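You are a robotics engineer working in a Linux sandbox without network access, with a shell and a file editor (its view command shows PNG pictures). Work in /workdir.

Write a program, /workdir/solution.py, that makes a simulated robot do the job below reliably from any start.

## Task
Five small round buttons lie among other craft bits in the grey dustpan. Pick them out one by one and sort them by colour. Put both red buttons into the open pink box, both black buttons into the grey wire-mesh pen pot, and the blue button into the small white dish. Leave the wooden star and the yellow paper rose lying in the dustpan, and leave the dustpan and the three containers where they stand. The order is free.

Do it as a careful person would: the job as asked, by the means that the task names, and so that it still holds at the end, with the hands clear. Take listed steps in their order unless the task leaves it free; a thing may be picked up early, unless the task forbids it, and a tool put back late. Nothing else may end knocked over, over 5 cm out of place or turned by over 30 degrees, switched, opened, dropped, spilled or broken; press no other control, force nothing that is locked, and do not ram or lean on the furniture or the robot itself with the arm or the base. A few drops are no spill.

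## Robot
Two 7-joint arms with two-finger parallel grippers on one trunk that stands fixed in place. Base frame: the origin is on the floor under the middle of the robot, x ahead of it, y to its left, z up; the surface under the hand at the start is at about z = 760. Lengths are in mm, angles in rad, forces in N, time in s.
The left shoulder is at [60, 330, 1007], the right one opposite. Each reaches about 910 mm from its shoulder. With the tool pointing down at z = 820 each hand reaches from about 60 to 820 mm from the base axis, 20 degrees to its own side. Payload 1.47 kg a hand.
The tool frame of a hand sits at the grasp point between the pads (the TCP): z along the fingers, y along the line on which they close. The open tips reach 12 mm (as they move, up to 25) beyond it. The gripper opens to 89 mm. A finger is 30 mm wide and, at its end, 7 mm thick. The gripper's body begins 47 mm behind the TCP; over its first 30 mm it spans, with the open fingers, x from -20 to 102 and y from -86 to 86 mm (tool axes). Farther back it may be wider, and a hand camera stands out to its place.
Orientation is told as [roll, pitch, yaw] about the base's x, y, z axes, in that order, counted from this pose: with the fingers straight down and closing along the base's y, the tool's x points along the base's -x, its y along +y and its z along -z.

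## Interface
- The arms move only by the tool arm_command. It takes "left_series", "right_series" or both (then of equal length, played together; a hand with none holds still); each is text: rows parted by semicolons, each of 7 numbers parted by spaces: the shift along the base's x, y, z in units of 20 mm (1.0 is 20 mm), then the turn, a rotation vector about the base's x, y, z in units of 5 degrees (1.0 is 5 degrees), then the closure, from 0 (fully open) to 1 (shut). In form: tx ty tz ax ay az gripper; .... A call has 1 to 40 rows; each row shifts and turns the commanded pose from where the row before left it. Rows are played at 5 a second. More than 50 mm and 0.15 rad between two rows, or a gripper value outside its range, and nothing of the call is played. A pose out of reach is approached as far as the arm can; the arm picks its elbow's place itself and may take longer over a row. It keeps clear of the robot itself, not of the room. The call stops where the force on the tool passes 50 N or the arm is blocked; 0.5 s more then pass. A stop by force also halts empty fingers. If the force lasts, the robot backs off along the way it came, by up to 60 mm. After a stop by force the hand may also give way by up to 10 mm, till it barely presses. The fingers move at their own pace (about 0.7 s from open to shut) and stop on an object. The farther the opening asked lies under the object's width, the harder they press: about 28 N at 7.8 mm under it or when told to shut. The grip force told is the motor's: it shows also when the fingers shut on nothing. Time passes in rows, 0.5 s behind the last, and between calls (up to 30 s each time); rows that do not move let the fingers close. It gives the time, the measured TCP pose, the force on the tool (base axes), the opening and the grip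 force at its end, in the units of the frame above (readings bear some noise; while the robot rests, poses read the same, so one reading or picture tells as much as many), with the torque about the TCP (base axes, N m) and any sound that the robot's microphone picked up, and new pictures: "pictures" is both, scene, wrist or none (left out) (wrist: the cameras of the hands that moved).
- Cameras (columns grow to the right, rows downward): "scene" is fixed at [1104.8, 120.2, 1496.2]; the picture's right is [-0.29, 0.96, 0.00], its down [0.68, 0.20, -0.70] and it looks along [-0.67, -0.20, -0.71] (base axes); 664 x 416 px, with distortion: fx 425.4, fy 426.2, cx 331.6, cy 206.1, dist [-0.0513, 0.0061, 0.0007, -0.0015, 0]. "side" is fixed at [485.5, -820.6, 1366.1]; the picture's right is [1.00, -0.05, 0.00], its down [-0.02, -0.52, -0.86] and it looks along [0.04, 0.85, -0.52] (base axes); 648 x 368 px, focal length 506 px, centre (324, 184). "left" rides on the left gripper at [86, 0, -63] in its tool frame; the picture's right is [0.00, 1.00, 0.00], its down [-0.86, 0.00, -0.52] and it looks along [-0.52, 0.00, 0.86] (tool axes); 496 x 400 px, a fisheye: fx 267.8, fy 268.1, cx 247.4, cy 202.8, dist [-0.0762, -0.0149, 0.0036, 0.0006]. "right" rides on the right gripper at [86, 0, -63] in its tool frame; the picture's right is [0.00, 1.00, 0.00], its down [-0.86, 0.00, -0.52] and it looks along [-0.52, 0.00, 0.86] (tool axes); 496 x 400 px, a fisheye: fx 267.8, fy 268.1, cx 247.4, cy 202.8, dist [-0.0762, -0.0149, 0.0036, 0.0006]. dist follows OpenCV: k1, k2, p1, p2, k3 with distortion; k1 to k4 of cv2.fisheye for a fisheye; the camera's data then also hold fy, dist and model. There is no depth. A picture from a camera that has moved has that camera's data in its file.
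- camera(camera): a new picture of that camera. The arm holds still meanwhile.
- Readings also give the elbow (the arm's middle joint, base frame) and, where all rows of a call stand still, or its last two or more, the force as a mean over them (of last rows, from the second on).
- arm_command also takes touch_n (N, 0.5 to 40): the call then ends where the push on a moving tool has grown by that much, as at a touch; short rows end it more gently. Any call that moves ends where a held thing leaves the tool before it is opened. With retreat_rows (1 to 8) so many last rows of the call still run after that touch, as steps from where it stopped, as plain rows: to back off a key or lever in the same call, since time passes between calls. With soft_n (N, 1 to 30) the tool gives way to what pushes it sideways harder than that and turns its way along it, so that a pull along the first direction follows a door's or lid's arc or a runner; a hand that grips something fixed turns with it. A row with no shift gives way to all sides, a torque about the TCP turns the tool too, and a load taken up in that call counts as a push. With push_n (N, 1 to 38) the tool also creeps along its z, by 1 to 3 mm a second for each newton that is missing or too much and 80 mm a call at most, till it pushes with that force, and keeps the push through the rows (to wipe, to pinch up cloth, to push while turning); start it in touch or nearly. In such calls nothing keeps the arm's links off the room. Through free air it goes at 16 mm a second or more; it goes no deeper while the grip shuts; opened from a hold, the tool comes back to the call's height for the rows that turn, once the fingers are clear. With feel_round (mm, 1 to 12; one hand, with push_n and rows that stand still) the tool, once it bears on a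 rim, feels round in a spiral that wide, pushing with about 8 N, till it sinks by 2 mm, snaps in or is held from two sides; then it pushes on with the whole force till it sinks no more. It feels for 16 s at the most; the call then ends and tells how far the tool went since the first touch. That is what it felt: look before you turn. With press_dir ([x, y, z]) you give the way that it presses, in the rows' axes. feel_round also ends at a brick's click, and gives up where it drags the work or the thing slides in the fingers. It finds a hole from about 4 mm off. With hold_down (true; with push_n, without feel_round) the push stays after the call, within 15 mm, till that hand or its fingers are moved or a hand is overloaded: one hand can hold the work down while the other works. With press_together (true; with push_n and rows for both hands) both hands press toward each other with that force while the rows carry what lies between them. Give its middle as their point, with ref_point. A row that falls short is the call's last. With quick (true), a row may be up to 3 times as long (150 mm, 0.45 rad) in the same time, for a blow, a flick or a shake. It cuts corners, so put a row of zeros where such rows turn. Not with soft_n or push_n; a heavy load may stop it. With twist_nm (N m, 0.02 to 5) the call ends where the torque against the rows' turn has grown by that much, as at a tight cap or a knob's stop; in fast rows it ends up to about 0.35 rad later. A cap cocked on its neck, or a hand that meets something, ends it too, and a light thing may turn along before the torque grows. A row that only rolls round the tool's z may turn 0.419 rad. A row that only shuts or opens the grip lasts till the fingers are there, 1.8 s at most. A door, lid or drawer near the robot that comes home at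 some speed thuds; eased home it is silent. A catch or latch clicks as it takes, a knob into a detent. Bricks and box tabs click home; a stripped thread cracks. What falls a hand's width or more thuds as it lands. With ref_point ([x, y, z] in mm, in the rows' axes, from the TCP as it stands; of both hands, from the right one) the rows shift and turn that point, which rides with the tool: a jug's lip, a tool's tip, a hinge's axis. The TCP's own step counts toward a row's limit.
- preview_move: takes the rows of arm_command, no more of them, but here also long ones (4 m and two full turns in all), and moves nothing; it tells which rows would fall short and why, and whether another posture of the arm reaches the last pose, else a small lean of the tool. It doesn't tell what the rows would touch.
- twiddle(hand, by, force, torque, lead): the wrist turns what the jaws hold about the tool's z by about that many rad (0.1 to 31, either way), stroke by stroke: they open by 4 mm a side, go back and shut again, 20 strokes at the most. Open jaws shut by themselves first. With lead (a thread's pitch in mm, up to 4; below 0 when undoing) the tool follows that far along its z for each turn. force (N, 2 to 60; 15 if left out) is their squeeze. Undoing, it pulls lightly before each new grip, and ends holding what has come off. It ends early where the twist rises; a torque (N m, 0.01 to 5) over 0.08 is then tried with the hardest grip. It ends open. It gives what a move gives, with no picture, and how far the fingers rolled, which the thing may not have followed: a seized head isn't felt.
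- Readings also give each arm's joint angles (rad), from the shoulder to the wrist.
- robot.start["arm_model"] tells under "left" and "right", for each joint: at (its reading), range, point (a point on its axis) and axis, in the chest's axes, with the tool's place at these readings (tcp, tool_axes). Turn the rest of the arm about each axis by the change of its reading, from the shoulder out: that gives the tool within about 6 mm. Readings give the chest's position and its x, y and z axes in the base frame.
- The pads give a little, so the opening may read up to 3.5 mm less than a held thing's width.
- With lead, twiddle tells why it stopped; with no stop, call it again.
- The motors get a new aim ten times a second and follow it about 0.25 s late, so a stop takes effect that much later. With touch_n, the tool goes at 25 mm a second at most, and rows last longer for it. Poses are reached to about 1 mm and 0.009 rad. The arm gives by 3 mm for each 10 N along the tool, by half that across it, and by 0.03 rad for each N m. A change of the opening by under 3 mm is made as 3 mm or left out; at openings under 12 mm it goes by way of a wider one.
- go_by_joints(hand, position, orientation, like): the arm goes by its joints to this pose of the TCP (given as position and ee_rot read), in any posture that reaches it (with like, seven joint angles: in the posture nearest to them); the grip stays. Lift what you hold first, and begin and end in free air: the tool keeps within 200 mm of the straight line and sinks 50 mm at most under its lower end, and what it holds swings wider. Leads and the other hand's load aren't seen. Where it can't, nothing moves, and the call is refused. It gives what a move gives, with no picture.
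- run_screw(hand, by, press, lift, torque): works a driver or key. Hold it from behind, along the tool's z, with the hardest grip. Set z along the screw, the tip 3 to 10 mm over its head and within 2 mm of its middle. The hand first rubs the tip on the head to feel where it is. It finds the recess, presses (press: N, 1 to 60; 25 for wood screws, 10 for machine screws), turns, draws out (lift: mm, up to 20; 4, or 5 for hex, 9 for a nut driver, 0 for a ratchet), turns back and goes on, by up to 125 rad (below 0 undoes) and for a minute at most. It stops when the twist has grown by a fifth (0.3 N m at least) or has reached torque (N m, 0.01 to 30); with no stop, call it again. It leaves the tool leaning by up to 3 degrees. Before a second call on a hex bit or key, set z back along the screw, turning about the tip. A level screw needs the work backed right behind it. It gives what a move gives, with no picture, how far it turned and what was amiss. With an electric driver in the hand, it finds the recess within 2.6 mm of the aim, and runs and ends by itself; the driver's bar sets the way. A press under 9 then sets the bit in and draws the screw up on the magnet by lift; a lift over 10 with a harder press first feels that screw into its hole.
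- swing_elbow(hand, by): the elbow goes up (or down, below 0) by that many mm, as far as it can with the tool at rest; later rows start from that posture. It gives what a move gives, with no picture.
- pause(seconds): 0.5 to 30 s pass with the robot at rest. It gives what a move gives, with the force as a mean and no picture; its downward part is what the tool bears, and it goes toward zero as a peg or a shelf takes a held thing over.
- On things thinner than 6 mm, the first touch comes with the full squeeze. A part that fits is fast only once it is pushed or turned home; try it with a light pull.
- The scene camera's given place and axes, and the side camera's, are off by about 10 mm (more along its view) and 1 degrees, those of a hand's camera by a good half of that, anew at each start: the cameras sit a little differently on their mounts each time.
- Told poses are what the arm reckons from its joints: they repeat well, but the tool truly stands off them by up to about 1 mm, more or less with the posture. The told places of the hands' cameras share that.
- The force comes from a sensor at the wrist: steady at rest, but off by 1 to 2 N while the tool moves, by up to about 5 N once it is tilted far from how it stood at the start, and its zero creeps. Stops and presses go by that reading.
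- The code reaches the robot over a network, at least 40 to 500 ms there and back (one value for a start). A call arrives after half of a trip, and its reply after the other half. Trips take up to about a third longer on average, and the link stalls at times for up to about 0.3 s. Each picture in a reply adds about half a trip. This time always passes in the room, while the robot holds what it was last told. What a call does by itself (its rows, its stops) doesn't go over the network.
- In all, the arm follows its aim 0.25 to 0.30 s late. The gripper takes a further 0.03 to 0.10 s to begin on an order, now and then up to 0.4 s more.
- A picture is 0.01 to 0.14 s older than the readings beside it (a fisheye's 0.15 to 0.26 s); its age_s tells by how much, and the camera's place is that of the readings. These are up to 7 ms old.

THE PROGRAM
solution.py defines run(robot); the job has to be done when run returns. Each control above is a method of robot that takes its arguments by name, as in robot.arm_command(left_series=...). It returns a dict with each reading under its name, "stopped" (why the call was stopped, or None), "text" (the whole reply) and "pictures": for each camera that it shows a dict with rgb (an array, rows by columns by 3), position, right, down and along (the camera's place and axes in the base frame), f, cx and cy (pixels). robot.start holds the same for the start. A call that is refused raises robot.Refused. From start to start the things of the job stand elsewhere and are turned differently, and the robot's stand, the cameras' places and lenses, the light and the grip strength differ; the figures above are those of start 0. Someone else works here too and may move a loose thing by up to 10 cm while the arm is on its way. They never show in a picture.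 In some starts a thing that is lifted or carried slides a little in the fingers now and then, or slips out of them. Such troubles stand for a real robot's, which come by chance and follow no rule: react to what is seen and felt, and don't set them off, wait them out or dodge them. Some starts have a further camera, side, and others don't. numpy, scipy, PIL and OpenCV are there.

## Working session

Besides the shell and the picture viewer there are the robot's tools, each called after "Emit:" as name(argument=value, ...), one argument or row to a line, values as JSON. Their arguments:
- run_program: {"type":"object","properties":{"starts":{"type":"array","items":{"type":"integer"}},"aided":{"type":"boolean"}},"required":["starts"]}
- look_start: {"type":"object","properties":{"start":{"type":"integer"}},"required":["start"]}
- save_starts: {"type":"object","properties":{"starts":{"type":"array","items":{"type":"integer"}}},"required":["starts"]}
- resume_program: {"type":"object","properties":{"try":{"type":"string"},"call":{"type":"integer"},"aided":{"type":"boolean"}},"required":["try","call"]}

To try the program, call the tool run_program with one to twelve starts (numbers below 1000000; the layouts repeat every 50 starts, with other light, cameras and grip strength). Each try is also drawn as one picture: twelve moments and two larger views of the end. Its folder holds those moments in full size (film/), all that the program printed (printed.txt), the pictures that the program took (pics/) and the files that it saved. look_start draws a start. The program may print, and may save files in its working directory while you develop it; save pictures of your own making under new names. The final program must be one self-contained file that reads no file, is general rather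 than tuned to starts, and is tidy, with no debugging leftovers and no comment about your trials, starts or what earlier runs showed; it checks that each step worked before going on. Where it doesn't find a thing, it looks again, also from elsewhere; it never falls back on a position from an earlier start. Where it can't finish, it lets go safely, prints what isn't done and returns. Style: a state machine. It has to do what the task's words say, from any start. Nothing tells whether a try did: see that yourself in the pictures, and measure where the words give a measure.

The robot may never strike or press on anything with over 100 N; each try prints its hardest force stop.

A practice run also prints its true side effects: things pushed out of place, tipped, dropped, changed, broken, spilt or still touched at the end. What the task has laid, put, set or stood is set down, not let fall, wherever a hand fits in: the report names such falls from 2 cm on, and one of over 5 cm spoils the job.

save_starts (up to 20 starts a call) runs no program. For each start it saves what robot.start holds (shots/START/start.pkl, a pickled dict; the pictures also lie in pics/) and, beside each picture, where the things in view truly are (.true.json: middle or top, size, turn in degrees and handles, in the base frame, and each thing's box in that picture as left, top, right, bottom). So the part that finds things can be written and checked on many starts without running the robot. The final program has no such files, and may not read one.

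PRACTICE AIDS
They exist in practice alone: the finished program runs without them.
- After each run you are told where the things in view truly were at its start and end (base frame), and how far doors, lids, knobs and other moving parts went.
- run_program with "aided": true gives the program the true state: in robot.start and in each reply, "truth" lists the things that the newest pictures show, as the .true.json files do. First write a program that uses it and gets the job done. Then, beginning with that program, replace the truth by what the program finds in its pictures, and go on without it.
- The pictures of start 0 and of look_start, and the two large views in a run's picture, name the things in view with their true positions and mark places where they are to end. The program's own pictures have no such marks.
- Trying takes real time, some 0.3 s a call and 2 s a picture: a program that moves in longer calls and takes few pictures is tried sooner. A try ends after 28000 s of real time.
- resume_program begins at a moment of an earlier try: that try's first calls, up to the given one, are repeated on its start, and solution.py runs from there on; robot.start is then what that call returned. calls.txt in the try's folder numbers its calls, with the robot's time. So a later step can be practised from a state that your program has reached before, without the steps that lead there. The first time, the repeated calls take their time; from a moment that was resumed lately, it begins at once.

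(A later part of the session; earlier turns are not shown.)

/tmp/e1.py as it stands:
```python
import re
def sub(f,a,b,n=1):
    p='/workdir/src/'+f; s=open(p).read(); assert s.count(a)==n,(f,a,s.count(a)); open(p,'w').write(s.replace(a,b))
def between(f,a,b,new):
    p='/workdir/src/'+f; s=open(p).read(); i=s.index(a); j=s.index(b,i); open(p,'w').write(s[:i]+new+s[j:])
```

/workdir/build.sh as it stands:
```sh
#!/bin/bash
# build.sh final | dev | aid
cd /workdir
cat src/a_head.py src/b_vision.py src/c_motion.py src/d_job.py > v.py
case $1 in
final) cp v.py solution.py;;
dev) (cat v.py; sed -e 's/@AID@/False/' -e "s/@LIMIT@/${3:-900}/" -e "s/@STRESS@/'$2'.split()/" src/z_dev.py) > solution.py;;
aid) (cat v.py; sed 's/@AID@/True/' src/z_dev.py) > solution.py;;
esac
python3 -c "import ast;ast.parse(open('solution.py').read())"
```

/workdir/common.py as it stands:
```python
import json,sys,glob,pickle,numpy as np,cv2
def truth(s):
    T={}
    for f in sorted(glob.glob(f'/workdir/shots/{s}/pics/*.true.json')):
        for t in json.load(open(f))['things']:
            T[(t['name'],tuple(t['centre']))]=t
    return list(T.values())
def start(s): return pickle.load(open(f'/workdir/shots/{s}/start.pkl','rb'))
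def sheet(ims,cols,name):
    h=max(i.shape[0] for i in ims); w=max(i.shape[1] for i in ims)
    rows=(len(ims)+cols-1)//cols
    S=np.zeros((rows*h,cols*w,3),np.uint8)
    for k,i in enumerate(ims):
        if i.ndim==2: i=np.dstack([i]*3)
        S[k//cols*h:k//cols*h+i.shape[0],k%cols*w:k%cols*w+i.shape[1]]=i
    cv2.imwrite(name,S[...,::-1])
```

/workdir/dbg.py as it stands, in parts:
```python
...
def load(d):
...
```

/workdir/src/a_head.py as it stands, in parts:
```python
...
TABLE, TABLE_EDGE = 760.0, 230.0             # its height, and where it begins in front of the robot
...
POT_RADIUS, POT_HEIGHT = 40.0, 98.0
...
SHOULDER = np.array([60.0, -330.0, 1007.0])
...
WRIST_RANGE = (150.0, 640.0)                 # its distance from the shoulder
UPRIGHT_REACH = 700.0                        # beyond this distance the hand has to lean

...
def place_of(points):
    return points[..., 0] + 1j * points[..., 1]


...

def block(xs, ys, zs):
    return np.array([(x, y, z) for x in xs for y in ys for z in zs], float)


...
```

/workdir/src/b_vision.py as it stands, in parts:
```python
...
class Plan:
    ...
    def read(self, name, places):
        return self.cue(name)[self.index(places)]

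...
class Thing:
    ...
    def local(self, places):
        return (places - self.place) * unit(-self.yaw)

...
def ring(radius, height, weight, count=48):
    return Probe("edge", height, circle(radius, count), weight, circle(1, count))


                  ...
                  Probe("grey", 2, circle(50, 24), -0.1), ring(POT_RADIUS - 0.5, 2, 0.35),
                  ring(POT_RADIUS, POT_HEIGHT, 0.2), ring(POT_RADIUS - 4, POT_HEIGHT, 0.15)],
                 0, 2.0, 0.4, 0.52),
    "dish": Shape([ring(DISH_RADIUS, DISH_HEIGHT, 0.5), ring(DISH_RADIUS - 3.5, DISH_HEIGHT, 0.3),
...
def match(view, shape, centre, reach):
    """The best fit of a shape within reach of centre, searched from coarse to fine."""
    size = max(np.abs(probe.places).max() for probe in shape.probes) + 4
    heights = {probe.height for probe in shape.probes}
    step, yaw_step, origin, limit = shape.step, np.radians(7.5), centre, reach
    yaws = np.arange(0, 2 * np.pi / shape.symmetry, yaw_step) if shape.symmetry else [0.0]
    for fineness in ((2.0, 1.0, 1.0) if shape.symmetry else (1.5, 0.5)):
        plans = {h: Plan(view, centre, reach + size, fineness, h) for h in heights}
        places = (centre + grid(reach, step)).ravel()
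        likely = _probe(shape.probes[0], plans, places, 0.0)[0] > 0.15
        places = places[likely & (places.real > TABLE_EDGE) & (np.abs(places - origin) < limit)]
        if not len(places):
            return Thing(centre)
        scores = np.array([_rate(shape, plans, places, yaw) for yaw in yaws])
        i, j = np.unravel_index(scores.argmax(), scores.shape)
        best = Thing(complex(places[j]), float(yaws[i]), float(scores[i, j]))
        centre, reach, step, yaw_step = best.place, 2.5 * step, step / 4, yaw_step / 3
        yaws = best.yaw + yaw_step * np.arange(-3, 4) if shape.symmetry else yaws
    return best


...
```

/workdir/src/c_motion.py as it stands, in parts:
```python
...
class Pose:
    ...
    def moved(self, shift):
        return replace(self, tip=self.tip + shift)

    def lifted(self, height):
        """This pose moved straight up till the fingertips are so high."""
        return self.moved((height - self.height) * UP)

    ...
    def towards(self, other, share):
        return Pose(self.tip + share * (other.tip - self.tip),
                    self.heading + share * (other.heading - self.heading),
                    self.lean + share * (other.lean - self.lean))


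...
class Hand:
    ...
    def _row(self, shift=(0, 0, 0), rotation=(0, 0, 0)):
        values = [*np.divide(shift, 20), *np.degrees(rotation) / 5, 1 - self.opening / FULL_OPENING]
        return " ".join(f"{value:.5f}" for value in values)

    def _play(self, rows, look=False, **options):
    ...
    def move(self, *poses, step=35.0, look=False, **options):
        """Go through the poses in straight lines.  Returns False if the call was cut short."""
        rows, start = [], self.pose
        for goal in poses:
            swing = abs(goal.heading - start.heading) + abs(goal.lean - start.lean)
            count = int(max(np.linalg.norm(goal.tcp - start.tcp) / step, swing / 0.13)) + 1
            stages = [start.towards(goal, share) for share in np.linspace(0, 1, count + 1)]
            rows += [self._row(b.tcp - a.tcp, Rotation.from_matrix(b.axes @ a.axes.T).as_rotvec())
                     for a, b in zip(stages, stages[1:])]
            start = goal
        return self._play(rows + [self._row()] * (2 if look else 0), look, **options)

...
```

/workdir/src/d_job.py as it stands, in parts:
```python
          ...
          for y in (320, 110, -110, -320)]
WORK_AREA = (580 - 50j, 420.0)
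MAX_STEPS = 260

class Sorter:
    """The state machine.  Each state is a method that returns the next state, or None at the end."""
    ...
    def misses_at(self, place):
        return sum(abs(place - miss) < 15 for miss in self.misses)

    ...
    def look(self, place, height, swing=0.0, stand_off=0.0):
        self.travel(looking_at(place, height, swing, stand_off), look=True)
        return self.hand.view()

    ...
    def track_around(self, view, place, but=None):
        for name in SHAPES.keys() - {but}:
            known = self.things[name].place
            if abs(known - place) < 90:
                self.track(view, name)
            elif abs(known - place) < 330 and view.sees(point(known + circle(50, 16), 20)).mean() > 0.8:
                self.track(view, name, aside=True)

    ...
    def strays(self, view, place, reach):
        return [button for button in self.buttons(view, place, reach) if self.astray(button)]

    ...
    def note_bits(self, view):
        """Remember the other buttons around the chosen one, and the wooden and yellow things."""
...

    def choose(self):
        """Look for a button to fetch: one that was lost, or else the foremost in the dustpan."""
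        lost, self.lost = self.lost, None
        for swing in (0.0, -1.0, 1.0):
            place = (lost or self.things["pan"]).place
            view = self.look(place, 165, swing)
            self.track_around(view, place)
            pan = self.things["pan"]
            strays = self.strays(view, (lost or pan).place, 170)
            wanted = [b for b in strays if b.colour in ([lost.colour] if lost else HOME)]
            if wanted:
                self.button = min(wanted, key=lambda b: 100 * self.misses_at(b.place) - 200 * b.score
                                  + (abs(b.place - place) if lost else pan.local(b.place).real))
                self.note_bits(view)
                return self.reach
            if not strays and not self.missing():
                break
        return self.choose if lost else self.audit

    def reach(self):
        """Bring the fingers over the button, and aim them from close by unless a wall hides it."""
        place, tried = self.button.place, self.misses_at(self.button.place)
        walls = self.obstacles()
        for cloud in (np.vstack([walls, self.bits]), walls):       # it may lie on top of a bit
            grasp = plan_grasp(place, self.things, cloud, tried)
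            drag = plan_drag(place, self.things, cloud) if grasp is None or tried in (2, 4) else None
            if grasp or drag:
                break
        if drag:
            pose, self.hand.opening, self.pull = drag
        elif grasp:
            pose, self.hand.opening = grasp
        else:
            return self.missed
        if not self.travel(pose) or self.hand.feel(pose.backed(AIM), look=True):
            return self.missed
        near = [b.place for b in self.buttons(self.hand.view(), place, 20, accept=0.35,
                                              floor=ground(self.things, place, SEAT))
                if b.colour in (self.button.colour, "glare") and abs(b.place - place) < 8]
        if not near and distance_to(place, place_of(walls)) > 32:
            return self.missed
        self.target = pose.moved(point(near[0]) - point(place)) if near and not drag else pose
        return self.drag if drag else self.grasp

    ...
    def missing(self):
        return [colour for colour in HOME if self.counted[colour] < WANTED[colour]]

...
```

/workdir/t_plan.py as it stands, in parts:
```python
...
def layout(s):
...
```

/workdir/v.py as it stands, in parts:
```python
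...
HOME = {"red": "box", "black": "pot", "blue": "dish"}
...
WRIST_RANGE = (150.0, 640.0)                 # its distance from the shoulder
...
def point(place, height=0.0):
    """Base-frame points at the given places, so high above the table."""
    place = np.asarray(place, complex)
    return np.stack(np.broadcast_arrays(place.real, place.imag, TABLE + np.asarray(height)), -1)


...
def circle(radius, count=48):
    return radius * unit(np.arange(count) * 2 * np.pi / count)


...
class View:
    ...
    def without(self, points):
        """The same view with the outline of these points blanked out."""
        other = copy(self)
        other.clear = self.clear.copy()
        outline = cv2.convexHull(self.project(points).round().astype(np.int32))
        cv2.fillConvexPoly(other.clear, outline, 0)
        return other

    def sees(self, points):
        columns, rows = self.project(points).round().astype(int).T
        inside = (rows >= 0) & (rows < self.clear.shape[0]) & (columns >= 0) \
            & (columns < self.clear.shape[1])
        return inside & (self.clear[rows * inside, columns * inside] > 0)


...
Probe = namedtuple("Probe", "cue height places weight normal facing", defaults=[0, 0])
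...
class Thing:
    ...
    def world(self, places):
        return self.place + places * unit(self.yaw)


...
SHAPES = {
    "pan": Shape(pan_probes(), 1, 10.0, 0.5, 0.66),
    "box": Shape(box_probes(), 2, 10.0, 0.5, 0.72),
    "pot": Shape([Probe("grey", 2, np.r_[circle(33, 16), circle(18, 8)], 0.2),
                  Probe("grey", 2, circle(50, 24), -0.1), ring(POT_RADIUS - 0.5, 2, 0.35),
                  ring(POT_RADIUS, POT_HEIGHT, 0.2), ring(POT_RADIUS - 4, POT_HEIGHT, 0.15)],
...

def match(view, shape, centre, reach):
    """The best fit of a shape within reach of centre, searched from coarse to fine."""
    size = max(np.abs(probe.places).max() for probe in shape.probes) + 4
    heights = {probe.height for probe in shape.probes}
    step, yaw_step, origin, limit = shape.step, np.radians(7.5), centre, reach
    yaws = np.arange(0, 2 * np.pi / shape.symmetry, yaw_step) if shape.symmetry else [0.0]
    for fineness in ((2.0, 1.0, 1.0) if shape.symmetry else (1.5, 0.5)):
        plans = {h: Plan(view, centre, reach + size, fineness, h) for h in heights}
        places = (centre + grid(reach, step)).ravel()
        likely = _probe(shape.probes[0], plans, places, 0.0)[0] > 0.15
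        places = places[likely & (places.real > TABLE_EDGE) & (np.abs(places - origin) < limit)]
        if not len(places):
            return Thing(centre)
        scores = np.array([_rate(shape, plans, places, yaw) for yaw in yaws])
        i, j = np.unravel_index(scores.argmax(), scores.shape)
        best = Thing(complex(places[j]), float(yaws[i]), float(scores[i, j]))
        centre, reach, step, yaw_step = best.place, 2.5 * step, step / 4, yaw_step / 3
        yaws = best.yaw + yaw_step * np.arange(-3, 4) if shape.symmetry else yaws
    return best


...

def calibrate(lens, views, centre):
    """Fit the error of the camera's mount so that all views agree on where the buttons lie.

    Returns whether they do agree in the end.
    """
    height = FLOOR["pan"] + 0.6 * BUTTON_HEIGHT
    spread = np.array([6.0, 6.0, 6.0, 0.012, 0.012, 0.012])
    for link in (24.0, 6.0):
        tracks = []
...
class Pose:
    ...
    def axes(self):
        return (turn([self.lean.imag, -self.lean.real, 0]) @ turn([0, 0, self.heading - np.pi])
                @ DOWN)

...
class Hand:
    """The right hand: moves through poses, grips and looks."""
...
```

View /workdir/pics/a.png

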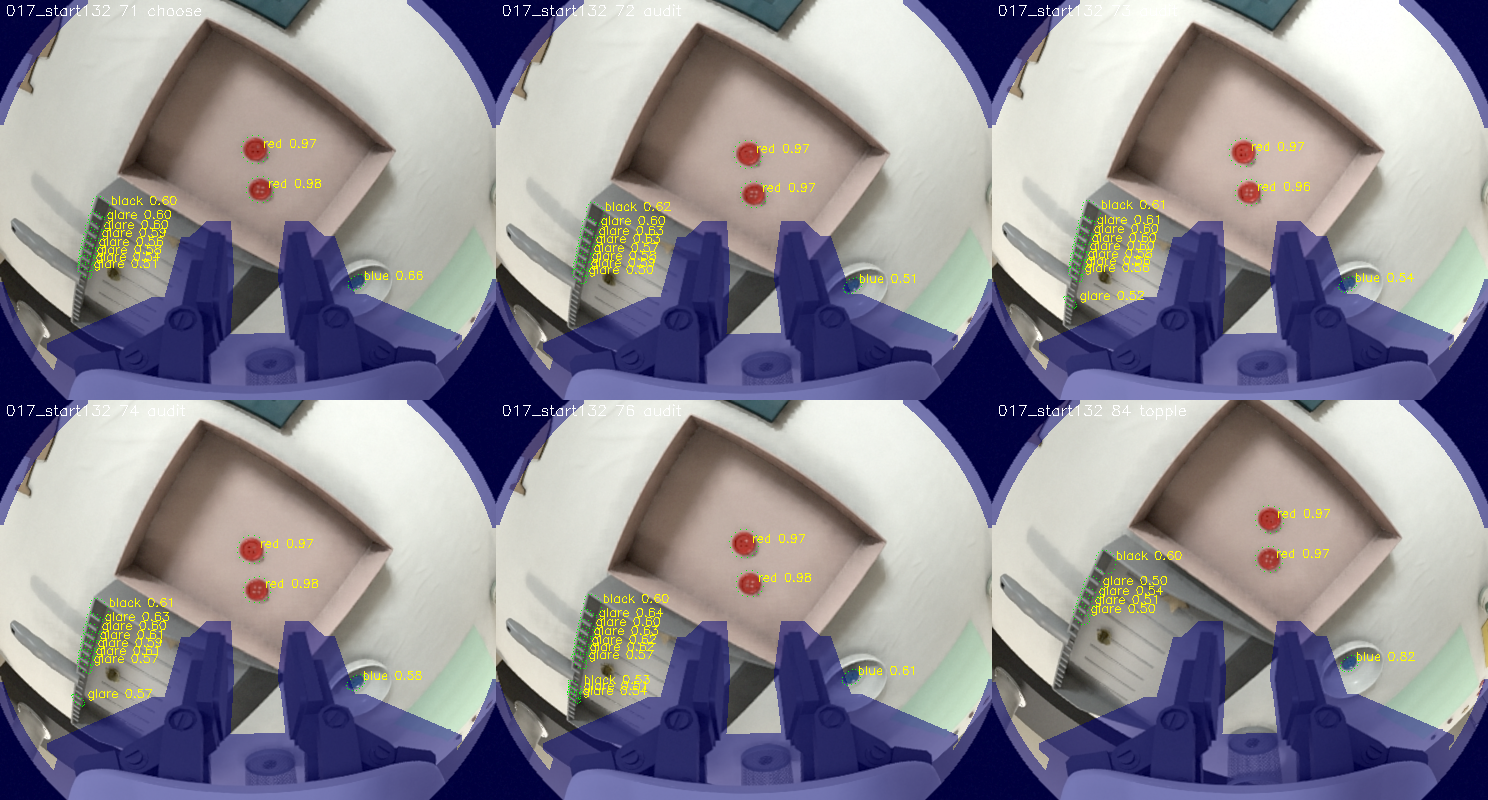

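```bash
cd /workdir; cat > /tmp/j.py <<'E'
import sys; sys.path.insert(0,'/workdir')
import pickle,numpy as np,v
class R: pass
def pose(r):
    R.start=r; return v.Hand(R).pose
run=sys.argv[1]; D=pickle.load(open(f'/workdir/runs/{run}/log.pkl','rb'))['log']
for i in range(int(sys.argv[2]),int(sys.argv[3])):
    r=D[i]['r']; p=pose(r)
    print(i,D[i]['state'],np.round(p.tip-[0,0,760]),'h%.0f l%.0f'%(np.degrees(p.heading),np.degrees(abs(p.lean))),'wd %.0f'%np.linalg.norm(p.wrist-v.SHOULDER),r['right_joint angles'],r['right_elbow'],(r['stopped'] or '')[:40],[k for k in r if 'short' in k or 'row' in k])
E
python3 /tmp/j.py 017_start132 65 90; sed -n 69,74p runs/017_start132/calls.txt
```

```text
65 grasp [413. 122.  13.] h67 l0 wd 498 [0.627, 0.576, 0.321, 1.791, -0.239, 0.808, -0.106] [214.2, -198.1, 1225.1]  []
66 carry [661.  45.  46.] h2 l0 wd 637 [0.534, 1.07, 0.052, 0.791, -0.042, 1.281, 0.529] [302.0, -183.8, 1102.1]  []
67 lower [662.  44.  14.] h1 l0 wd 635 [0.538, 1.107, 0.044, 0.815, -0.045, 1.223, 0.548] [303.9, -182.1, 1091.0]  []
68 lower [662.  45.   3.] h2 l0 wd 635 [0.539, 1.124, 0.045, 0.819, -0.047, 1.204, 0.543] [305.1, -181.0, 1087.1] stopped in row 9 (right hand): the force ['stopped in row 9 (right hand)']
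69 release [662.  45.   4.] h2 l0 wd 635 [0.539, 1.122, 0.045, 0.819, -0.047, 1.206, 0.543] [305.1, -181.0, 1087.1]  []
70 release [676.  60. 135.] h32 l8 wd 633 [0.564, 1.4, 0.035, -0.044, -0.028, 1.644, -0.002] [311.1, -169.1, 1005.0]  []
71 choose [672.  60. 137.] h33 l8 wd 632 [0.569, 1.405, 0.031, -0.059, -0.03, 1.662, -0.007] [309.8, -167.9, 1003.8]  []
72 audit [675.  60. 134.] h32 l8 wd 632 [0.567, 1.412, 0.031, -0.061, -0.031, 1.649, 0.0] [309.9, -169.1, 1001.8]  []
73 audit [675.  59. 134.] h32 l8 wd 633 [0.564, 1.403, 0.033, -0.049, -0.03, 1.653, 0.0] [311.2, -168.9, 1004.0]  []
74 audit [673.  57. 134.] h32 l8 wd 631 [0.564, 1.417, 0.033, -0.075, -0.03, 1.665, -0.002] [311.1, -169.2, 999.9]  []
75 audit [672.  56. 135.] h32 l7 wd 632 [0.565, 1.41, 0.031, -0.066, -0.031, 1.672, 0.009] [310.0, -168.8, 1002.0]  []
76 audit [672.  53. 135.] h32 l7 wd 632 [0.559, 1.407, 0.033, -0.061, -0.028, 1.677, 0.003] [310.9, -171.2, 1003.1]  []
77 search [664.  60. 137.] h33 l6 wd 632 [0.576, 1.396, 0.03, -0.054, -0.03, 1.688, -0.009] [309.1, -167.1, 1005.9]  []
78 search [661.  62. 138.] h34 l6 wd 631 [0.579, 1.403, 0.03, -0.07, -0.03, 1.698, -0.014] [308.0, -165.8, 1004.2]  []
79 search [661.  61. 139.] h34 l6 wd 632 [0.576, 1.395, 0.033, -0.058, -0.028, 1.702, -0.024] [309.1, -166.0, 1006.8]  []
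80 search [660.  59. 139.] h34 l6 wd 632 [0.579, 1.395, 0.028, -0.059, -0.031, 1.709, -0.024] [308.0, -165.8, 1007.0]  []
81 search [659.  57. 140.] h34 l5 wd 632 [0.576, 1.388, 0.03, -0.052, -0.03, 1.714, -0.026] [309.1, -166.8, 1008.9]  []
82 search [659.  55. 141.] h34 l5 wd 631 [0.574, 1.395, 0.031, -0.068, -0.03, 1.723, -0.03] [309.1, -166.9, 1006.9]  []
83 search [650.  61. 145.] h37 l5 wd 631 [0.586, 1.382, 0.03, -0.063, -0.03, 1.742, -0.068] [307.2, -163.9, 1010.0]  []
84 topple [645.  63. 145.] h39 l4 wd 632 [0.595, 1.379, 0.028, -0.058, -0.031, 1.751, -0.087] [306.1, -162.1, 1011.0]  []
85 topple [639.  70. 144.] h36 l3 wd 633 [0.607, 1.377, 0.026, -0.052, -0.03, 1.756, -0.017] [304.0, -159.1, 1012.2]  []
86 topple [633.  75. 138.] h33 l3 wd 631 [0.618, 1.396, 0.024, -0.073, -0.03, 1.763, 0.037] [301.9, -156.0, 1006.0]  []
87 topple [656.  75. 138.] h33 l3 wd 648 [0.473, 1.21, 0.759, 0.361, -0.716, 1.602, 0.134] [299.9, -166.9, 1074.9]  []
88 choose [564. 134. 165.] h42 l2 wd 630 [0.394, 0.949, 0.806, 0.862, -0.63, 1.494, 0.239] [284.9, -195.9, 1148.0]  []
89 choose [564. 134. 165.] h-15 l2 wd 627 [0.424, 0.904, 0.695, 0.899, -0.539, 1.449, 1.206] [279.1, -193.9, 1156.9]  []
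69 196.2 s arm_command
70 199.7 s arm_command
71 201.0 s arm_command
72 202.9 s arm_command
73 204.2 s arm_command
74 205.3 s arm_command
```

```bash
cd /workdir; cat t_match.py; python3 - <<'E'
from t_plan import *
import numpy as np
for n in ('pan','box','pot','dish'):
    P=np.array([layout(s)[0][n].place for s in range(50)]); print(n,P.real.min(),P.real.max(),P.imag.min(),P.imag.max(),np.abs(P-(580-50j)).max().round())
E
grep -h "TRUTH moved" runs/01[5-7]*/trace.txt | awk '{print $3}' | sort | uniq -c; python3 - <<'E'
import pickle,glob,numpy as np
for d in sorted(glob.glob('/workdir/runs/01[0-7]*')):
    D=pickle.load(open(d+'/log.pkl','rb'))['log']
    e=[(x['r']['right_joint angles'][3],i,x['state']) for i,x in enumerate(D) if 'right_joint angles' in x['r']]
    if min(e)[0]<0.55: print(d[-12:],sorted(e)[:3])
E
```

```text
from dbg import *
import sys,collections
from multiprocessing import Pool
names=sys.argv[1].split(','); runs=sorted(sum([glob.glob('runs/'+a+'*') for a in sys.argv[2:]],[]))
def job(d):
    cv2.setNumThreads(1); R=[]; last=[]
    for V in load(d):
        c=complex(*V.e['r']['right_position'][:2]); key=np.r_[V.position,V.axes[0]*100]
        if any(np.abs(key-k).max()<15 for k in last): continue
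        last.append(key)
        T={k:v.Thing(*t) for k,t in V.e['T'].items()}
        for n in names:
            dist=abs(T[n].place-c)
            if dist>330 or V.e['state']=='reach' or V.e['r']['stopped']: continue
            W=V
            if n=='dish':
                pot=T['pot'].world(v.circle(44,24)); W=V.without(np.vstack([v.point(pot),v.point(pot,98)]))
            t=v.match(W,v.SHAPES[n],T[n].place+3+2j,125); near=t; vis=V.sees(v.point(T[n].place+v.circle(100 if n=='pan' else 75 if n=='box' else 40,24),20)).mean()
            sym=v.SHAPES[n].symmetry
            R.append(dict(run=V.run,i=V.i,n=n,dist=dist,score=t.score,err=abs(t.place-T[n].place),yerr=abs(v.wrap((t.yaw-T[n].yaw)*sym)/max(sym,1))*57.3,near=near.score,vis=vis,nerr=abs(near.place-T[n].place),state=V.e['state'],h=V.e['r']['right_position'][2]-785))
    return R
R=sum(Pool(2).map(job,runs,1),[]); pickle.dump(R,open('match.pkl','wb'))
P=lambda x,q:np.percentile(x,q).round(2).tolist() if len(x) else ''
for n in names:
    for lab,f in(('central',lambda r:r['dist']<90 and r['state']!='survey'),('aside',lambda r:r['dist']>=90 and r['state']!='survey'),('survey',lambda r:r['state']=='survey')):
        L=[r for r in R if r['n']==n and f(r) and (r['vis']>.8 or lab!='aside')]; ok=[r for r in L if r['err']<12 and r['yerr']<8]; bad=[r for r in L if r not in ok]
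        print(n,lab,'ok',len(ok),P([r['score'] for r in ok],[0,10,50]),'err',P([r['err'] for r in ok],[50,90,100]),'| bad',len(bad),P([r['score'] for r in bad],[50,90,100]),[(r['run'][9:],r['i'],round(r['err']),round(r['score'],2)) for r in sorted(bad,key=lambda r:-r['score'])[:3]])
pan 307.0 548.0 -67.0 180.0 319.0
box 576.0 843.0 -184.0 185.0 270.0
pot 262.0 743.0 -407.0 27.0 442.0
dish 484.0 915.0 -259.0 33.0 340.0
      4 dish
     22 pan
      3 pot
/010_start78 [(0.372, 63, 'reach'), (0.735, 110, 'release'), (0.74, 72, 'lower')]
/011_start24 [(0.377, 19, 'carry'), (0.377, 20, 'carry'), (0.452, 18, 'carry')]
/011_start28 [(0.33, 53, 'reach'), (0.572, 78, 'carry'), (0.588, 88, 'reach')]
/011_start33 [(0.326, 40, 'carry'), (0.33, 74, 'reach'), (0.335, 92, 'carry')]
/011_start42 [(0.309, 66, 'choose'), (0.38, 18, 'carry'), (0.414, 62, 'carry')]
/012_start42 [(0.368, 24, 'reach'), (0.677, 25, 'reach'), (0.71, 102, 'choose')]
/013_start42 [(0.382, 32, 'reach'), (0.67, 33, 'reach'), (0.723, 34, 'grasp')]
/014_start55 [(0.45, 18, 'carry'), (0.564, 24, 'grasp'), (0.597, 25, 'grasp')]
/014_start77 [(-0.07, 86, 'reach'), (-0.068, 84, 'choose'), (-0.063, 83, 'drag')]
/014_start78 [(0.333, 83, 'drag'), (0.372, 88, 'drag'), (0.393, 44, 'carry')]
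/014_start93 [(0.269, 44, 'drag'), (0.372, 25, 'drag'), (0.377, 45, 'drag')]
/015_start35 [(0.403, 69, 'carry'), (0.405, 70, 'carry'), (0.405, 71, 'carry')]
/015_start50 [(0.311, 43, 'choose'), (0.346, 44, 'reach'), (0.464, 40, 'carry')]
/015_start55 [(0.524, 26, 'carry'), (0.719, 183, 'audit'), (0.73, 185, 'audit')]
/015_start78 [(0.297, 85, 'reach'), (0.422, 91, 'carry'), (0.443, 59, 'reach')]
/015_start93 [(0.276, 131, 'carry'), (0.429, 134, 'choose'), (0.511, 135, 'choose')]
017_start132 [(-0.075, 74, 'audit'), (-0.073, 86, 'topple'), (-0.07, 78, 'search')]
```

```bash
cd /workdir; cat > t_false.py <<'E'
from dbg import *
import sys,inspect
from multiprocessing import Pool
exec(inspect.getsource(v.match).replace('def match(view, shape, centre, reach)','def match2(view, shape, centre, reach, avoid)').replace('places[likely &','places[likely & (np.abs(places-avoid)>22) &'),v.__dict__)
runs=sorted(sum([glob.glob('runs/'+a+'*') for a in sys.argv[1:]],[]))
def variants(n):
    S=v.SHAPES[n]; base=[p for p in S.probes if p.cue!='warm']
    ringp=np.r_[v.circle(40,16),v.circle(35,16)]
    return {'base':S._replace(probes=base),'warm':S._replace(probes=base+[v.Probe('warm',2 if n=='pot' else 30,ringp,-0.2)])}
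def job(d):
    cv2.setNumThreads(1); R=[]; last=[]
    for V in load(d):
        c=complex(*V.e['r']['right_position'][:2]); key=np.r_[V.position,V.axes[0]*100]
        if any(np.abs(key-k).max()<15 for k in last): continue
        last.append(key)
        T={k:v.Thing(*t) for k,t in V.e['T'].items()}
        for n in ('pot','dish'):
            if n not in T: continue
            dist=abs(T[n].place-c); st=V.e['state']
            if dist>330 or st in('reach','calibrate') or V.e['r']['stopped']: continue
            vis=V.sees(v.point(T[n].place+v.circle(50,16),20)).mean()
            if dist>90 and vis<=.8: continue
            W=V
            if n=='dish':
                pot=T['pot'].world(v.circle(44,24)); W=V.without(np.vstack([v.point(pot),v.point(pot,98)]))
            r=dict(run=V.run,i=V.i,n=n,kind='survey' if st=='survey' else 'aside' if dist>90 else 'gate' if st=='carry' else 'above')
            for name,S in variants(n).items():
                t=v.match(W,S,T[n].place+1+1j,12); f=v.match2(W,S,T[n].place,130,T[n].place) if st!='survey' else v.match2(W,S,570-60j,500,T[n].place)
                r[name]=(t.score,f.score,f.place,abs(t.place-T[n].place))
            R.append(r)
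    return R
R=sum(Pool(2).map(job,runs,1),[]); pickle.dump(R,open('false.pkl','wb'))
P=lambda x,q:np.percentile(x,q).round(2).tolist() if len(x) else ''
for n in ('pot','dish'):
  for kind in ('survey','gate','above','aside'):
    L=[r for r in R if r['n']==n and r['kind']==kind]
    for name in variants(n):
        print(n,kind,name,len(L),'true',P([r[name][0] for r in L],[0,5,50]),'err',P([r[name][3] for r in L],[50,95]),'false',P([r[name][1] for r in L],[50,90,100]),[(r['run'][9:],r['i'],np.round(r[name][2]).item(),round(r[name][1],2),round(r[name][0],2)) for r in sorted(L,key=lambda r:-r[name][1])[:2]])
E
time python3 t_false.py 016 017 015
```

```text
pot survey base 65 true [0.5, 0.6, 0.7] err [1.8, 4.02] false [0.37, 0.45, 0.49] [('120', 5, (746-68j), 0.49, 0.64), ('93', 5, (672-134j), 0.49, 0.63)]
pot survey warm 65 true [0.58, 0.66, 0.75] err [1.8, 3.93] false [0.48, 0.56, 0.59] [('130', 4, (827+66j), 0.59, 0.66), ('31', 5, (730+120j), 0.59, 0.73)]
pot gate base 37 true [0.36, 0.52, 0.59] err [2.06, 3.85] false [0.28, 0.39, 0.63] [('119', 26, (419-352j), 0.63, 0.53), ('119', 77, (420-352j), 0.49, 0.63)]
pot gate warm 37 true [0.38, 0.61, 0.67] err [2.06, 3.85] false [0.42, 0.47, 0.52] [('107', 18, (540-194j), 0.52, 0.7), ('110', 26, (653-198j), 0.52, 0.69)]
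pot above base 44 true [0.61, 0.61, 0.66] err [1.5, 3.97] false [0.32, 0.38, 0.49] [('119', 76, (418-350j), 0.49, 0.61), ('103', 22, (336-329j), 0.39, 0.63)]
pot above warm 44 true [0.67, 0.68, 0.72] err [1.5, 3.97] false [0.44, 0.48, 0.52] [('108', 22, (268+18j), 0.52, 0.68), ('103', 22, (336-329j), 0.5, 0.7)]
pot aside base 90 true [0.44, 0.54, 0.62] err [2.06, 6.86] false [0.32, 0.39, 0.55] [('123', 78, (355-142j), 0.55, 0.57), ('110', 70, (657-208j), 0.5, 0.44)]
pot aside warm 90 true [0.6, 0.62, 0.69] err [2.06, 6.86] false [0.44, 0.52, 0.69] [('123', 78, (355-142j), 0.69, 0.7), ('110', 70, (657-208j), 0.64, 0.6)]
dish survey base 59 true [0.71, 0.72, 0.79] err [1.58, 3.23] false [0.62, 0.69, 0.76] [('102', 6, (978-30j), 0.76, 0.74), ('93', 6, (1023-80j), 0.76, 0.85)]
dish survey warm 59 true [0.76, 0.76, 0.82] err [1.58, 3.23] false [0.68, 0.74, 0.8] [('93', 6, (1023-80j), 0.8, 0.88), ('102', 6, (978-30j), 0.8, 0.78)]
dish gate base 30 true [0.38, 0.41, 0.57] err [1.12, 2.98] false [0.38, 0.41, 0.59] [('77', 57, (980-24j), 0.59, 0.48), ('114', 30, (610-152j), 0.44, 0.6)]
dish gate warm 30 true [0.45, 0.46, 0.61] err [1.27, 3.21] false [0.45, 0.48, 0.66] [('77', 57, (980-24j), 0.66, 0.52), ('114', 30, (610-152j), 0.5, 0.64)]
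dish above base 41 true [0.62, 0.64, 0.7] err [1.12, 3.04] false [0.48, 0.54, 0.6] [('77', 61, (978-24j), 0.6, 0.66), ('55', 184, (860-123j), 0.58, 0.7)]
dish above warm 41 true [0.69, 0.7, 0.75] err [1.12, 3.04] false [0.57, 0.61, 0.67] [('77', 61, (978-24j), 0.67, 0.72), ('55', 184, (860-123j), 0.65, 0.75)]
dish aside base 99 true [0.48, 0.6, 0.74] err [2.06, 4.77] false [0.46, 0.57, 0.65] [('93', 36, (838+4j), 0.65, 0.74), ('24', 43, (632-128j), 0.63, 0.73)]
dish aside warm 99 true [0.56, 0.67, 0.78] err [2.06, 4.77] false [0.55, 0.64, 0.71] [('93', 36, (838+4j), 0.71, 0.78), ('24', 43, (632-128j), 0.69, 0.77)]
real	1m12.299s
user	1m59.510s
sys	0m15.805s
```

```bash
cd /workdir; cat > /tmp/e7.py <<'E'
exec(open('/tmp/e1.py').read())
sub('b_vision.py','''                  ring(POT_RADIUS, POT_HEIGHT, 0.2), ring(POT_RADIUS - 4, POT_HEIGHT, 0.15)],
                 0, 2.0, 0.4, 0.52),''','''                  ring(POT_RADIUS, POT_HEIGHT, 0.2), ring(POT_RADIUS - 4, POT_HEIGHT, 0.15),
                  Probe("warm", 2, np.r_[circle(40, 16), circle(35, 16)], -0.2)],
                 0, 2.0, 0.5, 0.6),''')
sub('b_vision.py','places[likely & (places.real > TABLE_EDGE) & (np.abs(places - origin) < limit)]','places[likely & in_work_area(places) & (np.abs(places - origin) < limit)]')
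sub('a_head.py','''def block(''','''def in_work_area(places):
    return (np.real(places) > TABLE_EDGE) & (np.abs(places - place_of(SHOULDER)) < FULL_REACH)


def block(''')
sub('a_head.py','''UPRIGHT_REACH = 700.0                        # beyond this distance the hand has to lean''','''UPRIGHT_REACH, FULL_REACH = 700.0, 930.0     # from the shoulder: without leaning, and at all''')
sub('d_job.py','WORK_AREA = (580 - 50j, 420.0)','WORK_AREA = (560 - 70j, 470.0)')
E
python3 /tmp/e7.py; ./build.sh dev ""; python3 t_false.py 016 017 015 | grep -v "pot.*base\|dish.*warm" | cut -c1-250
cat > t_fb.py <<'E'
from dbg import *
from multiprocessing import Pool
runs=sorted(sum([glob.glob('runs/'+a+'*') for a in sys.argv[1:]],[]))
def job(d):
    cv2.setNumThreads(1); R=[]
    for V in load(d):
        if V.e['state'] not in('choose','search'): continue
        class Rb: start=V.e['r']
        S=v.Sorter(Rb); S.things={k:v.Thing(*t) for k,t in V.e['T'].items() if k!='bottle'}
        if len(S.things)<4: continue
        p=S.hand.pose; c=v.place_of(p.tip+p.axes[:,2]*p.height/-p.axes[2,2])
        B=np.array([complex(*b[:2]) for b in V.e['B']])
        for b in S.strays(V,complex(c),170):
            err=np.abs(B-b.place).min() if len(B) else 99
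            R.append((V.run,V.i,b.colour,b.score,err,b.place,S.things['pan'].local(b.place)))
    return R
R=sum(Pool(2).map(job,runs,1),[]); pickle.dump(R,open('but.pkl','wb'))
for col in('black','red','blue','glare'):
    t=[r[3] for r in R if r[2]==col and r[4]<8]; f=[r for r in R if r[2]==col and r[4]>=8]
    print(col,len(t),np.percentile(t,[0,1,3,10,50]).round(2) if t else '','false',len(f),[(r[0][1:3]+r[0][9:],r[1],round(r[3],2),np.round(r[6]).item()) for r in sorted(f,key=lambda r:-r[3])[:14 if col!='glare' else 5]])
print([(r[0][1:3]+r[0][9:],r[1],r[2],round(r[3],2),np.round(r[6]).item()) for r in sorted([r for r in R if r[4]<8 and r[2]!='glare'],key=lambda r:r[3])[:25]])
E
time python3 t_fb.py 010 011 014 015 016 017
```

```text
pot survey warm 65 true [0.58, 0.66, 0.75] err [1.8, 3.93] false [0.48, 0.56, 0.59] [('130', 4, (827+66j), 0.59, 0.66), ('31', 5, (730+120j), 0.59, 0.73)]
pot gate warm 37 true [0.38, 0.61, 0.67] err [2.06, 3.85] false [0.42, 0.47, 0.52] [('107', 18, (540-194j), 0.52, 0.7), ('110', 26, (653-198j), 0.52, 0.69)]
pot above warm 44 true [0.67, 0.68, 0.72] err [1.5, 3.97] false [0.44, 0.48, 0.52] [('108', 22, (268+18j), 0.52, 0.68), ('103', 22, (336-329j), 0.5, 0.7)]
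pot aside warm 90 true [0.6, 0.62, 0.69] err [2.06, 6.86] false [0.44, 0.52, 0.69] [('123', 78, (355-142j), 0.69, 0.7), ('110', 70, (657-208j), 0.64, 0.6)]
dish survey base 59 true [0.71, 0.72, 0.79] err [1.58, 3.23] false [0.62, 0.66, 0.73] [('118', 17, (989-295j), 0.73, 0.81), ('107', 6, (834-60j), 0.68, 0.83)]
dish gate base 30 true [0.38, 0.41, 0.57] err [1.12, 2.98] false [0.37, 0.4, 0.44] [('114', 30, (610-152j), 0.44, 0.6), ('24', 50, (646-136j), 0.41, 0.6)]
dish above base 41 true [0.62, 0.64, 0.7] err [1.12, 3.04] false [0.48, 0.53, 0.58] [('55', 184, (860-123j), 0.58, 0.7), ('107', 41, (839-58j), 0.56, 0.7)]
dish aside base 99 true [0.48, 0.6, 0.74] err [2.06, 4.77] false [0.46, 0.57, 0.65] [('93', 36, (838+4j), 0.65, 0.74), ('24', 43, (632-128j), 0.63, 0.73)]
black 471 [0.51 0.52 0.57 0.68 0.97] false 39 [('1133', 160, 0.7, (168+49j)), ('1128', 123, 0.57, (-166+237j)), ('1128', 134, 0.56, (-151+236j)), ('1128', 145, 0.56, (-125+237j)), ('17122', 35, 0.55, (5+158j)), ('1128', 130, 0.54, (-211+238j)), ('17122', 23, 0.54, (4+158j)), ('1142', 106, 0.54, (28+211j)), ('1450', 21, 0.54, (-231+157j)), ('1128', 127, 0.53, (-110+236j)), ('1142', 103, 0.53, (62+98j)), ('110', 124, 0.53, 155j), ('1133', 11, 0.52, (25-121j)), ('1128', 175, 0.52, (-59-289j))]
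red 712 [0.5  0.52 0.56 0.69 0.92] false 0 []
blue 211 [0.54 0.55 0.56 0.66 0.94] false 1 [('1124', 194, 0.52, (141-365j))]
glare 158 [0.51 0.52 0.53 0.57 0.73] false 62 [('114', 140, 0.66, (-271-475j)), ('1455', 113, 0.65, (77-168j)), ('1133', 126, 0.58, (-5+234j)), ('1593', 136, 0.58, (75-168j)), ('1128', 165, 0.58, (246+243j))]
[('1142', 76, 'red', 0.5, (-57-135j)), ('1133', 113, 'red', 0.5, (-36-135j)), ('1577', 50, 'black', 0.51, (-75+101j)), ('110', 105, 'red', 0.51, (-50-135j)), ('114', 145, 'black', 0.51, (79-108j)), ('1146', 113, 'red', 0.51, (81+108j)), ('1142', 72, 'red', 0.51, (-57-136j)), ('1128', 47, 'black', 0.51, (-20-107j)), ('1128', 69, 'black', 0.51, (-19-107j)), ('110', 109, 'red', 0.52, (-50-136j)), ('114', 65, 'black', 0.52, (78-109j)), ('1128', 46, 'black', 0.52, (-20-107j)), ('1431', 124, 'red', 0.52, (73-23j)), ('1133', 175, 'red', 0.52, (-37-133j)), ('1128', 65, 'black', 0.53, (-20-106j)), ('1128', 174, 'black', 0.53, (-20-107j)), ('1128', 99, 'black', 0.53, (-20-107j)), ('1128', 50, 'black', 0.53, (-20-107j)), ('1142', 117, 'red', 0.53, (-56-136j)), ('1455', 141, 'blue', 0.54, (-25-142j)), ('1149', 91, 'red', 0.54, (93+26j)), ('1455', 101, 'blue', 0.54, (-52-137j)), ('1142', 67, 'red', 0.54, (-57-134j)), ('1149', 85, 'red', 0.54, (93+25j)), ('1133', 100, 'red', 0.54, (-37-133j))]
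real	0m34.219s
user	1m1.240s
sys	0m4.151s
```

```bash
cd /workdir; cat > /tmp/e8.py <<'E'
exec(open('/tmp/e1.py').read())
sub('c_motion.py','''    def lifted(self, height):''','''    def eased(self):
        """This pose drawn in as far as it takes to keep the elbow from locking straight."""
        arm = self.wrist - SHOULDER
        excess = max(0.0, 1 - (WRIST_RANGE[1] + 2) / np.linalg.norm(arm))
        return self.moved(-excess * arm * (1, 1, 0))

    def lifted(self, height):''')
between('c_motion.py','''        rows, start = [], self.pose''','''        return self._play(rows + ''','''        path = [self.pose]
        for goal in poses:
            start = path[-1]
            swing = abs(goal.heading - start.heading) + abs(goal.lean - start.lean)
            count = int(max(np.linalg.norm(goal.tcp - start.tcp) / step, swing / 0.13)) + 1
            path += [start.towards(goal, stage / count).eased() for stage in range(1, count + 1)]
        rows = [self._row(b.tcp - a.tcp, Rotation.from_matrix(b.axes @ a.axes.T).as_rotvec())
                for a, b in zip(path, path[1:])]
''')
between('d_job.py','    def choose(self):','    def reach(self):','''    def choose(self):
        """Look for a button to fetch: one that was lost, or else the foremost in the dustpan.

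        A faint one is only taken if its colour is missing and no other side shows a clearer one.
        """
        lost, self.lost = self.lost, None
        sightings = []
        for swing in (0.0, -1.0, 1.0):
            place = (lost or self.things["pan"]).place
            view = self.look(place, 165, swing)
            self.track_around(view, place)
            strays = self.strays(view, (lost or self.things["pan"]).place, 170)
            sightings += [(b, view) for b in strays if b.colour in ([lost.colour] if lost else HOME)
                          and (b.score > CLEAR or b.colour in self.missing())]
            if any(b.score > CLEAR for b, _ in sightings) or not (strays or self.missing()):
                break
        if not sightings:
            return self.choose if lost else self.audit

        def rank(sighting):
            button = sighting[0]
            order = abs(button.place - place) if lost else self.things["pan"].local(button.place).real
            return button.score <= CLEAR, order + 100 * self.misses_at(button.place) - 200 * button.score

        self.button, view = min(sightings, key=rank)
        self.note_bits(view)
        return self.reach

''')
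sub('d_job.py','MAX_STEPS = 260','CLEAR = 0.6                                  # a button with this score is not taken for a shadow\nMAX_STEPS = 260')
E
python3 /tmp/e8.py; ./build.sh dev ""; cat > t_id.py <<'E'
from dbg import *
import inspect
from multiprocessing import Pool
exec(inspect.getsource(v.match).replace('def match(view, shape, centre, reach)','def match2(view, shape, centre, reach, avoid)').replace('places[likely &','places[likely & (np.abs(places-avoid)>60) &'),v.__dict__)
runs=sorted(sum([glob.glob('runs/'+a+'*') for a in sys.argv[1:]],[]))
def job(d):
    cv2.setNumThreads(1); Vs=[V for V in load(d) if V.e['state']=='survey'][:4]; T={k:v.Thing(*t) for k,t in Vs[-1].e['T'].items()}; R={}
    for n in('pot','dish','box'):
        W=Vs
        if n=='dish':
            pot=T['pot'].world(v.circle(44,24)); W=[V.without(np.vstack([v.point(pot),v.point(pot,98)])) for V in Vs]
        t=sorted([v.match(V,v.SHAPES[n],T[n].place,14).score for V in W])[::-1]
        f=max((v.match2(V,v.SHAPES[n],*v.WORK_AREA,T[n].place) for V in W),key=lambda t:t.score)
        fs=sorted([v.match(V,v.SHAPES[n],f.place,14).score for V in W])[::-1]
        R[n]=(t[0]-f.score,d[5:],np.round(t,2).tolist(),np.round(fs,2).tolist(),np.round(f.place).item())
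    return R
R=Pool(2).map(job,runs,1)
for n in('pot','dish','box'):
    print(n,'min true',min(r[n][2][0] for r in R))
    for r in sorted(r[n] for r in R)[:6]: print('  %.2f'%r[0],*r[1:])
E
time python3 t_id.py 010 011 014 016 017
```

```text
pot min true 0.58
  0.05 017_start121 [0.58, 0.49, 0.0, 0.0] [0.54, 0.47, 0.39, 0.0] (744+136j)
  0.09 011_start33 [0.71, 0.69, 0.68, 0.0] [0.62, 0.32, 0.24, 0.0] (544+302j)
  0.11 010_start67 [0.66, 0.31, 0.0, 0.0] [0.55, 0.43, 0.0, 0.0] (818+58j)
  0.12 014_start93 [0.68, 0.67, 0.66, 0.0] [0.55, 0.35, 0.33, 0.2] (394+176j)
  0.13 017_start119 [0.73, 0.55, 0.11, 0.0] [0.6, 0.37, 0.24, 0.0] (242+74j)
  0.13 010_start17 [0.68, 0.46, 0.0, 0.0] [0.55, 0.45, 0.42, 0.0] (732+53j)
dish min true 0.78
  0.20 017_start116 [0.82, 0.78, 0.74, 0.71] [0.62, 0.57, 0.36, 0.34] (300+258j)
  0.21 016_start108 [0.79, 0.78, 0.0, 0.0] [0.58, 0.0, 0.0, 0.0] (968-294j)
  0.21 016_start103 [0.81, 0.77, 0.75, 0.0] [0.6, 0.0, 0.0, 0.0] (970-297j)
  0.22 014_start77 [0.81, 0.74, 0.0, 0.0] [0.59, 0.0, 0.0, 0.0] (968-200j)
  0.22 016_start109 [0.81, 0.81, 0.79, 0.0] [0.59, 0.0, 0.0, 0.0] (966-246j)
  0.23 016_start110 [0.81, 0.77, 0.36, 0.0] [0.58, 0.0, 0.0, 0.0] (966-295j)
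box min true 0.74
  0.06 011_start4 [0.81, 0.79, 0.69, 0.0] [0.76, 0.62, 0.34, 0.0] (344-474j)
  0.17 014_start77 [0.9, 0.88, 0.88, 0.0] [0.73, 0.64, 0.36, 0.0] (346-471j)
  0.18 017_start129 [0.91, 0.9, 0.89, 0.0] [0.73, 0.6, 0.0, 0.0] (344-474j)
  0.21 016_start102 [0.96, 0.93, 0.82, 0.0] [0.75, 0.61, 0.39, 0.0] (348-475j)
  0.21 017_start120 [0.92, 0.91, 0.86, 0.0] [0.71, 0.67, 0.44, 0.0] (389-474j)
  0.21 010_start27 [0.94, 0.94, 0.86, 0.0] [0.73, 0.63, 0.0, 0.0] (344-474j)
real	1m51.504s
user	3m7.562s
sys	0m26.692s
```

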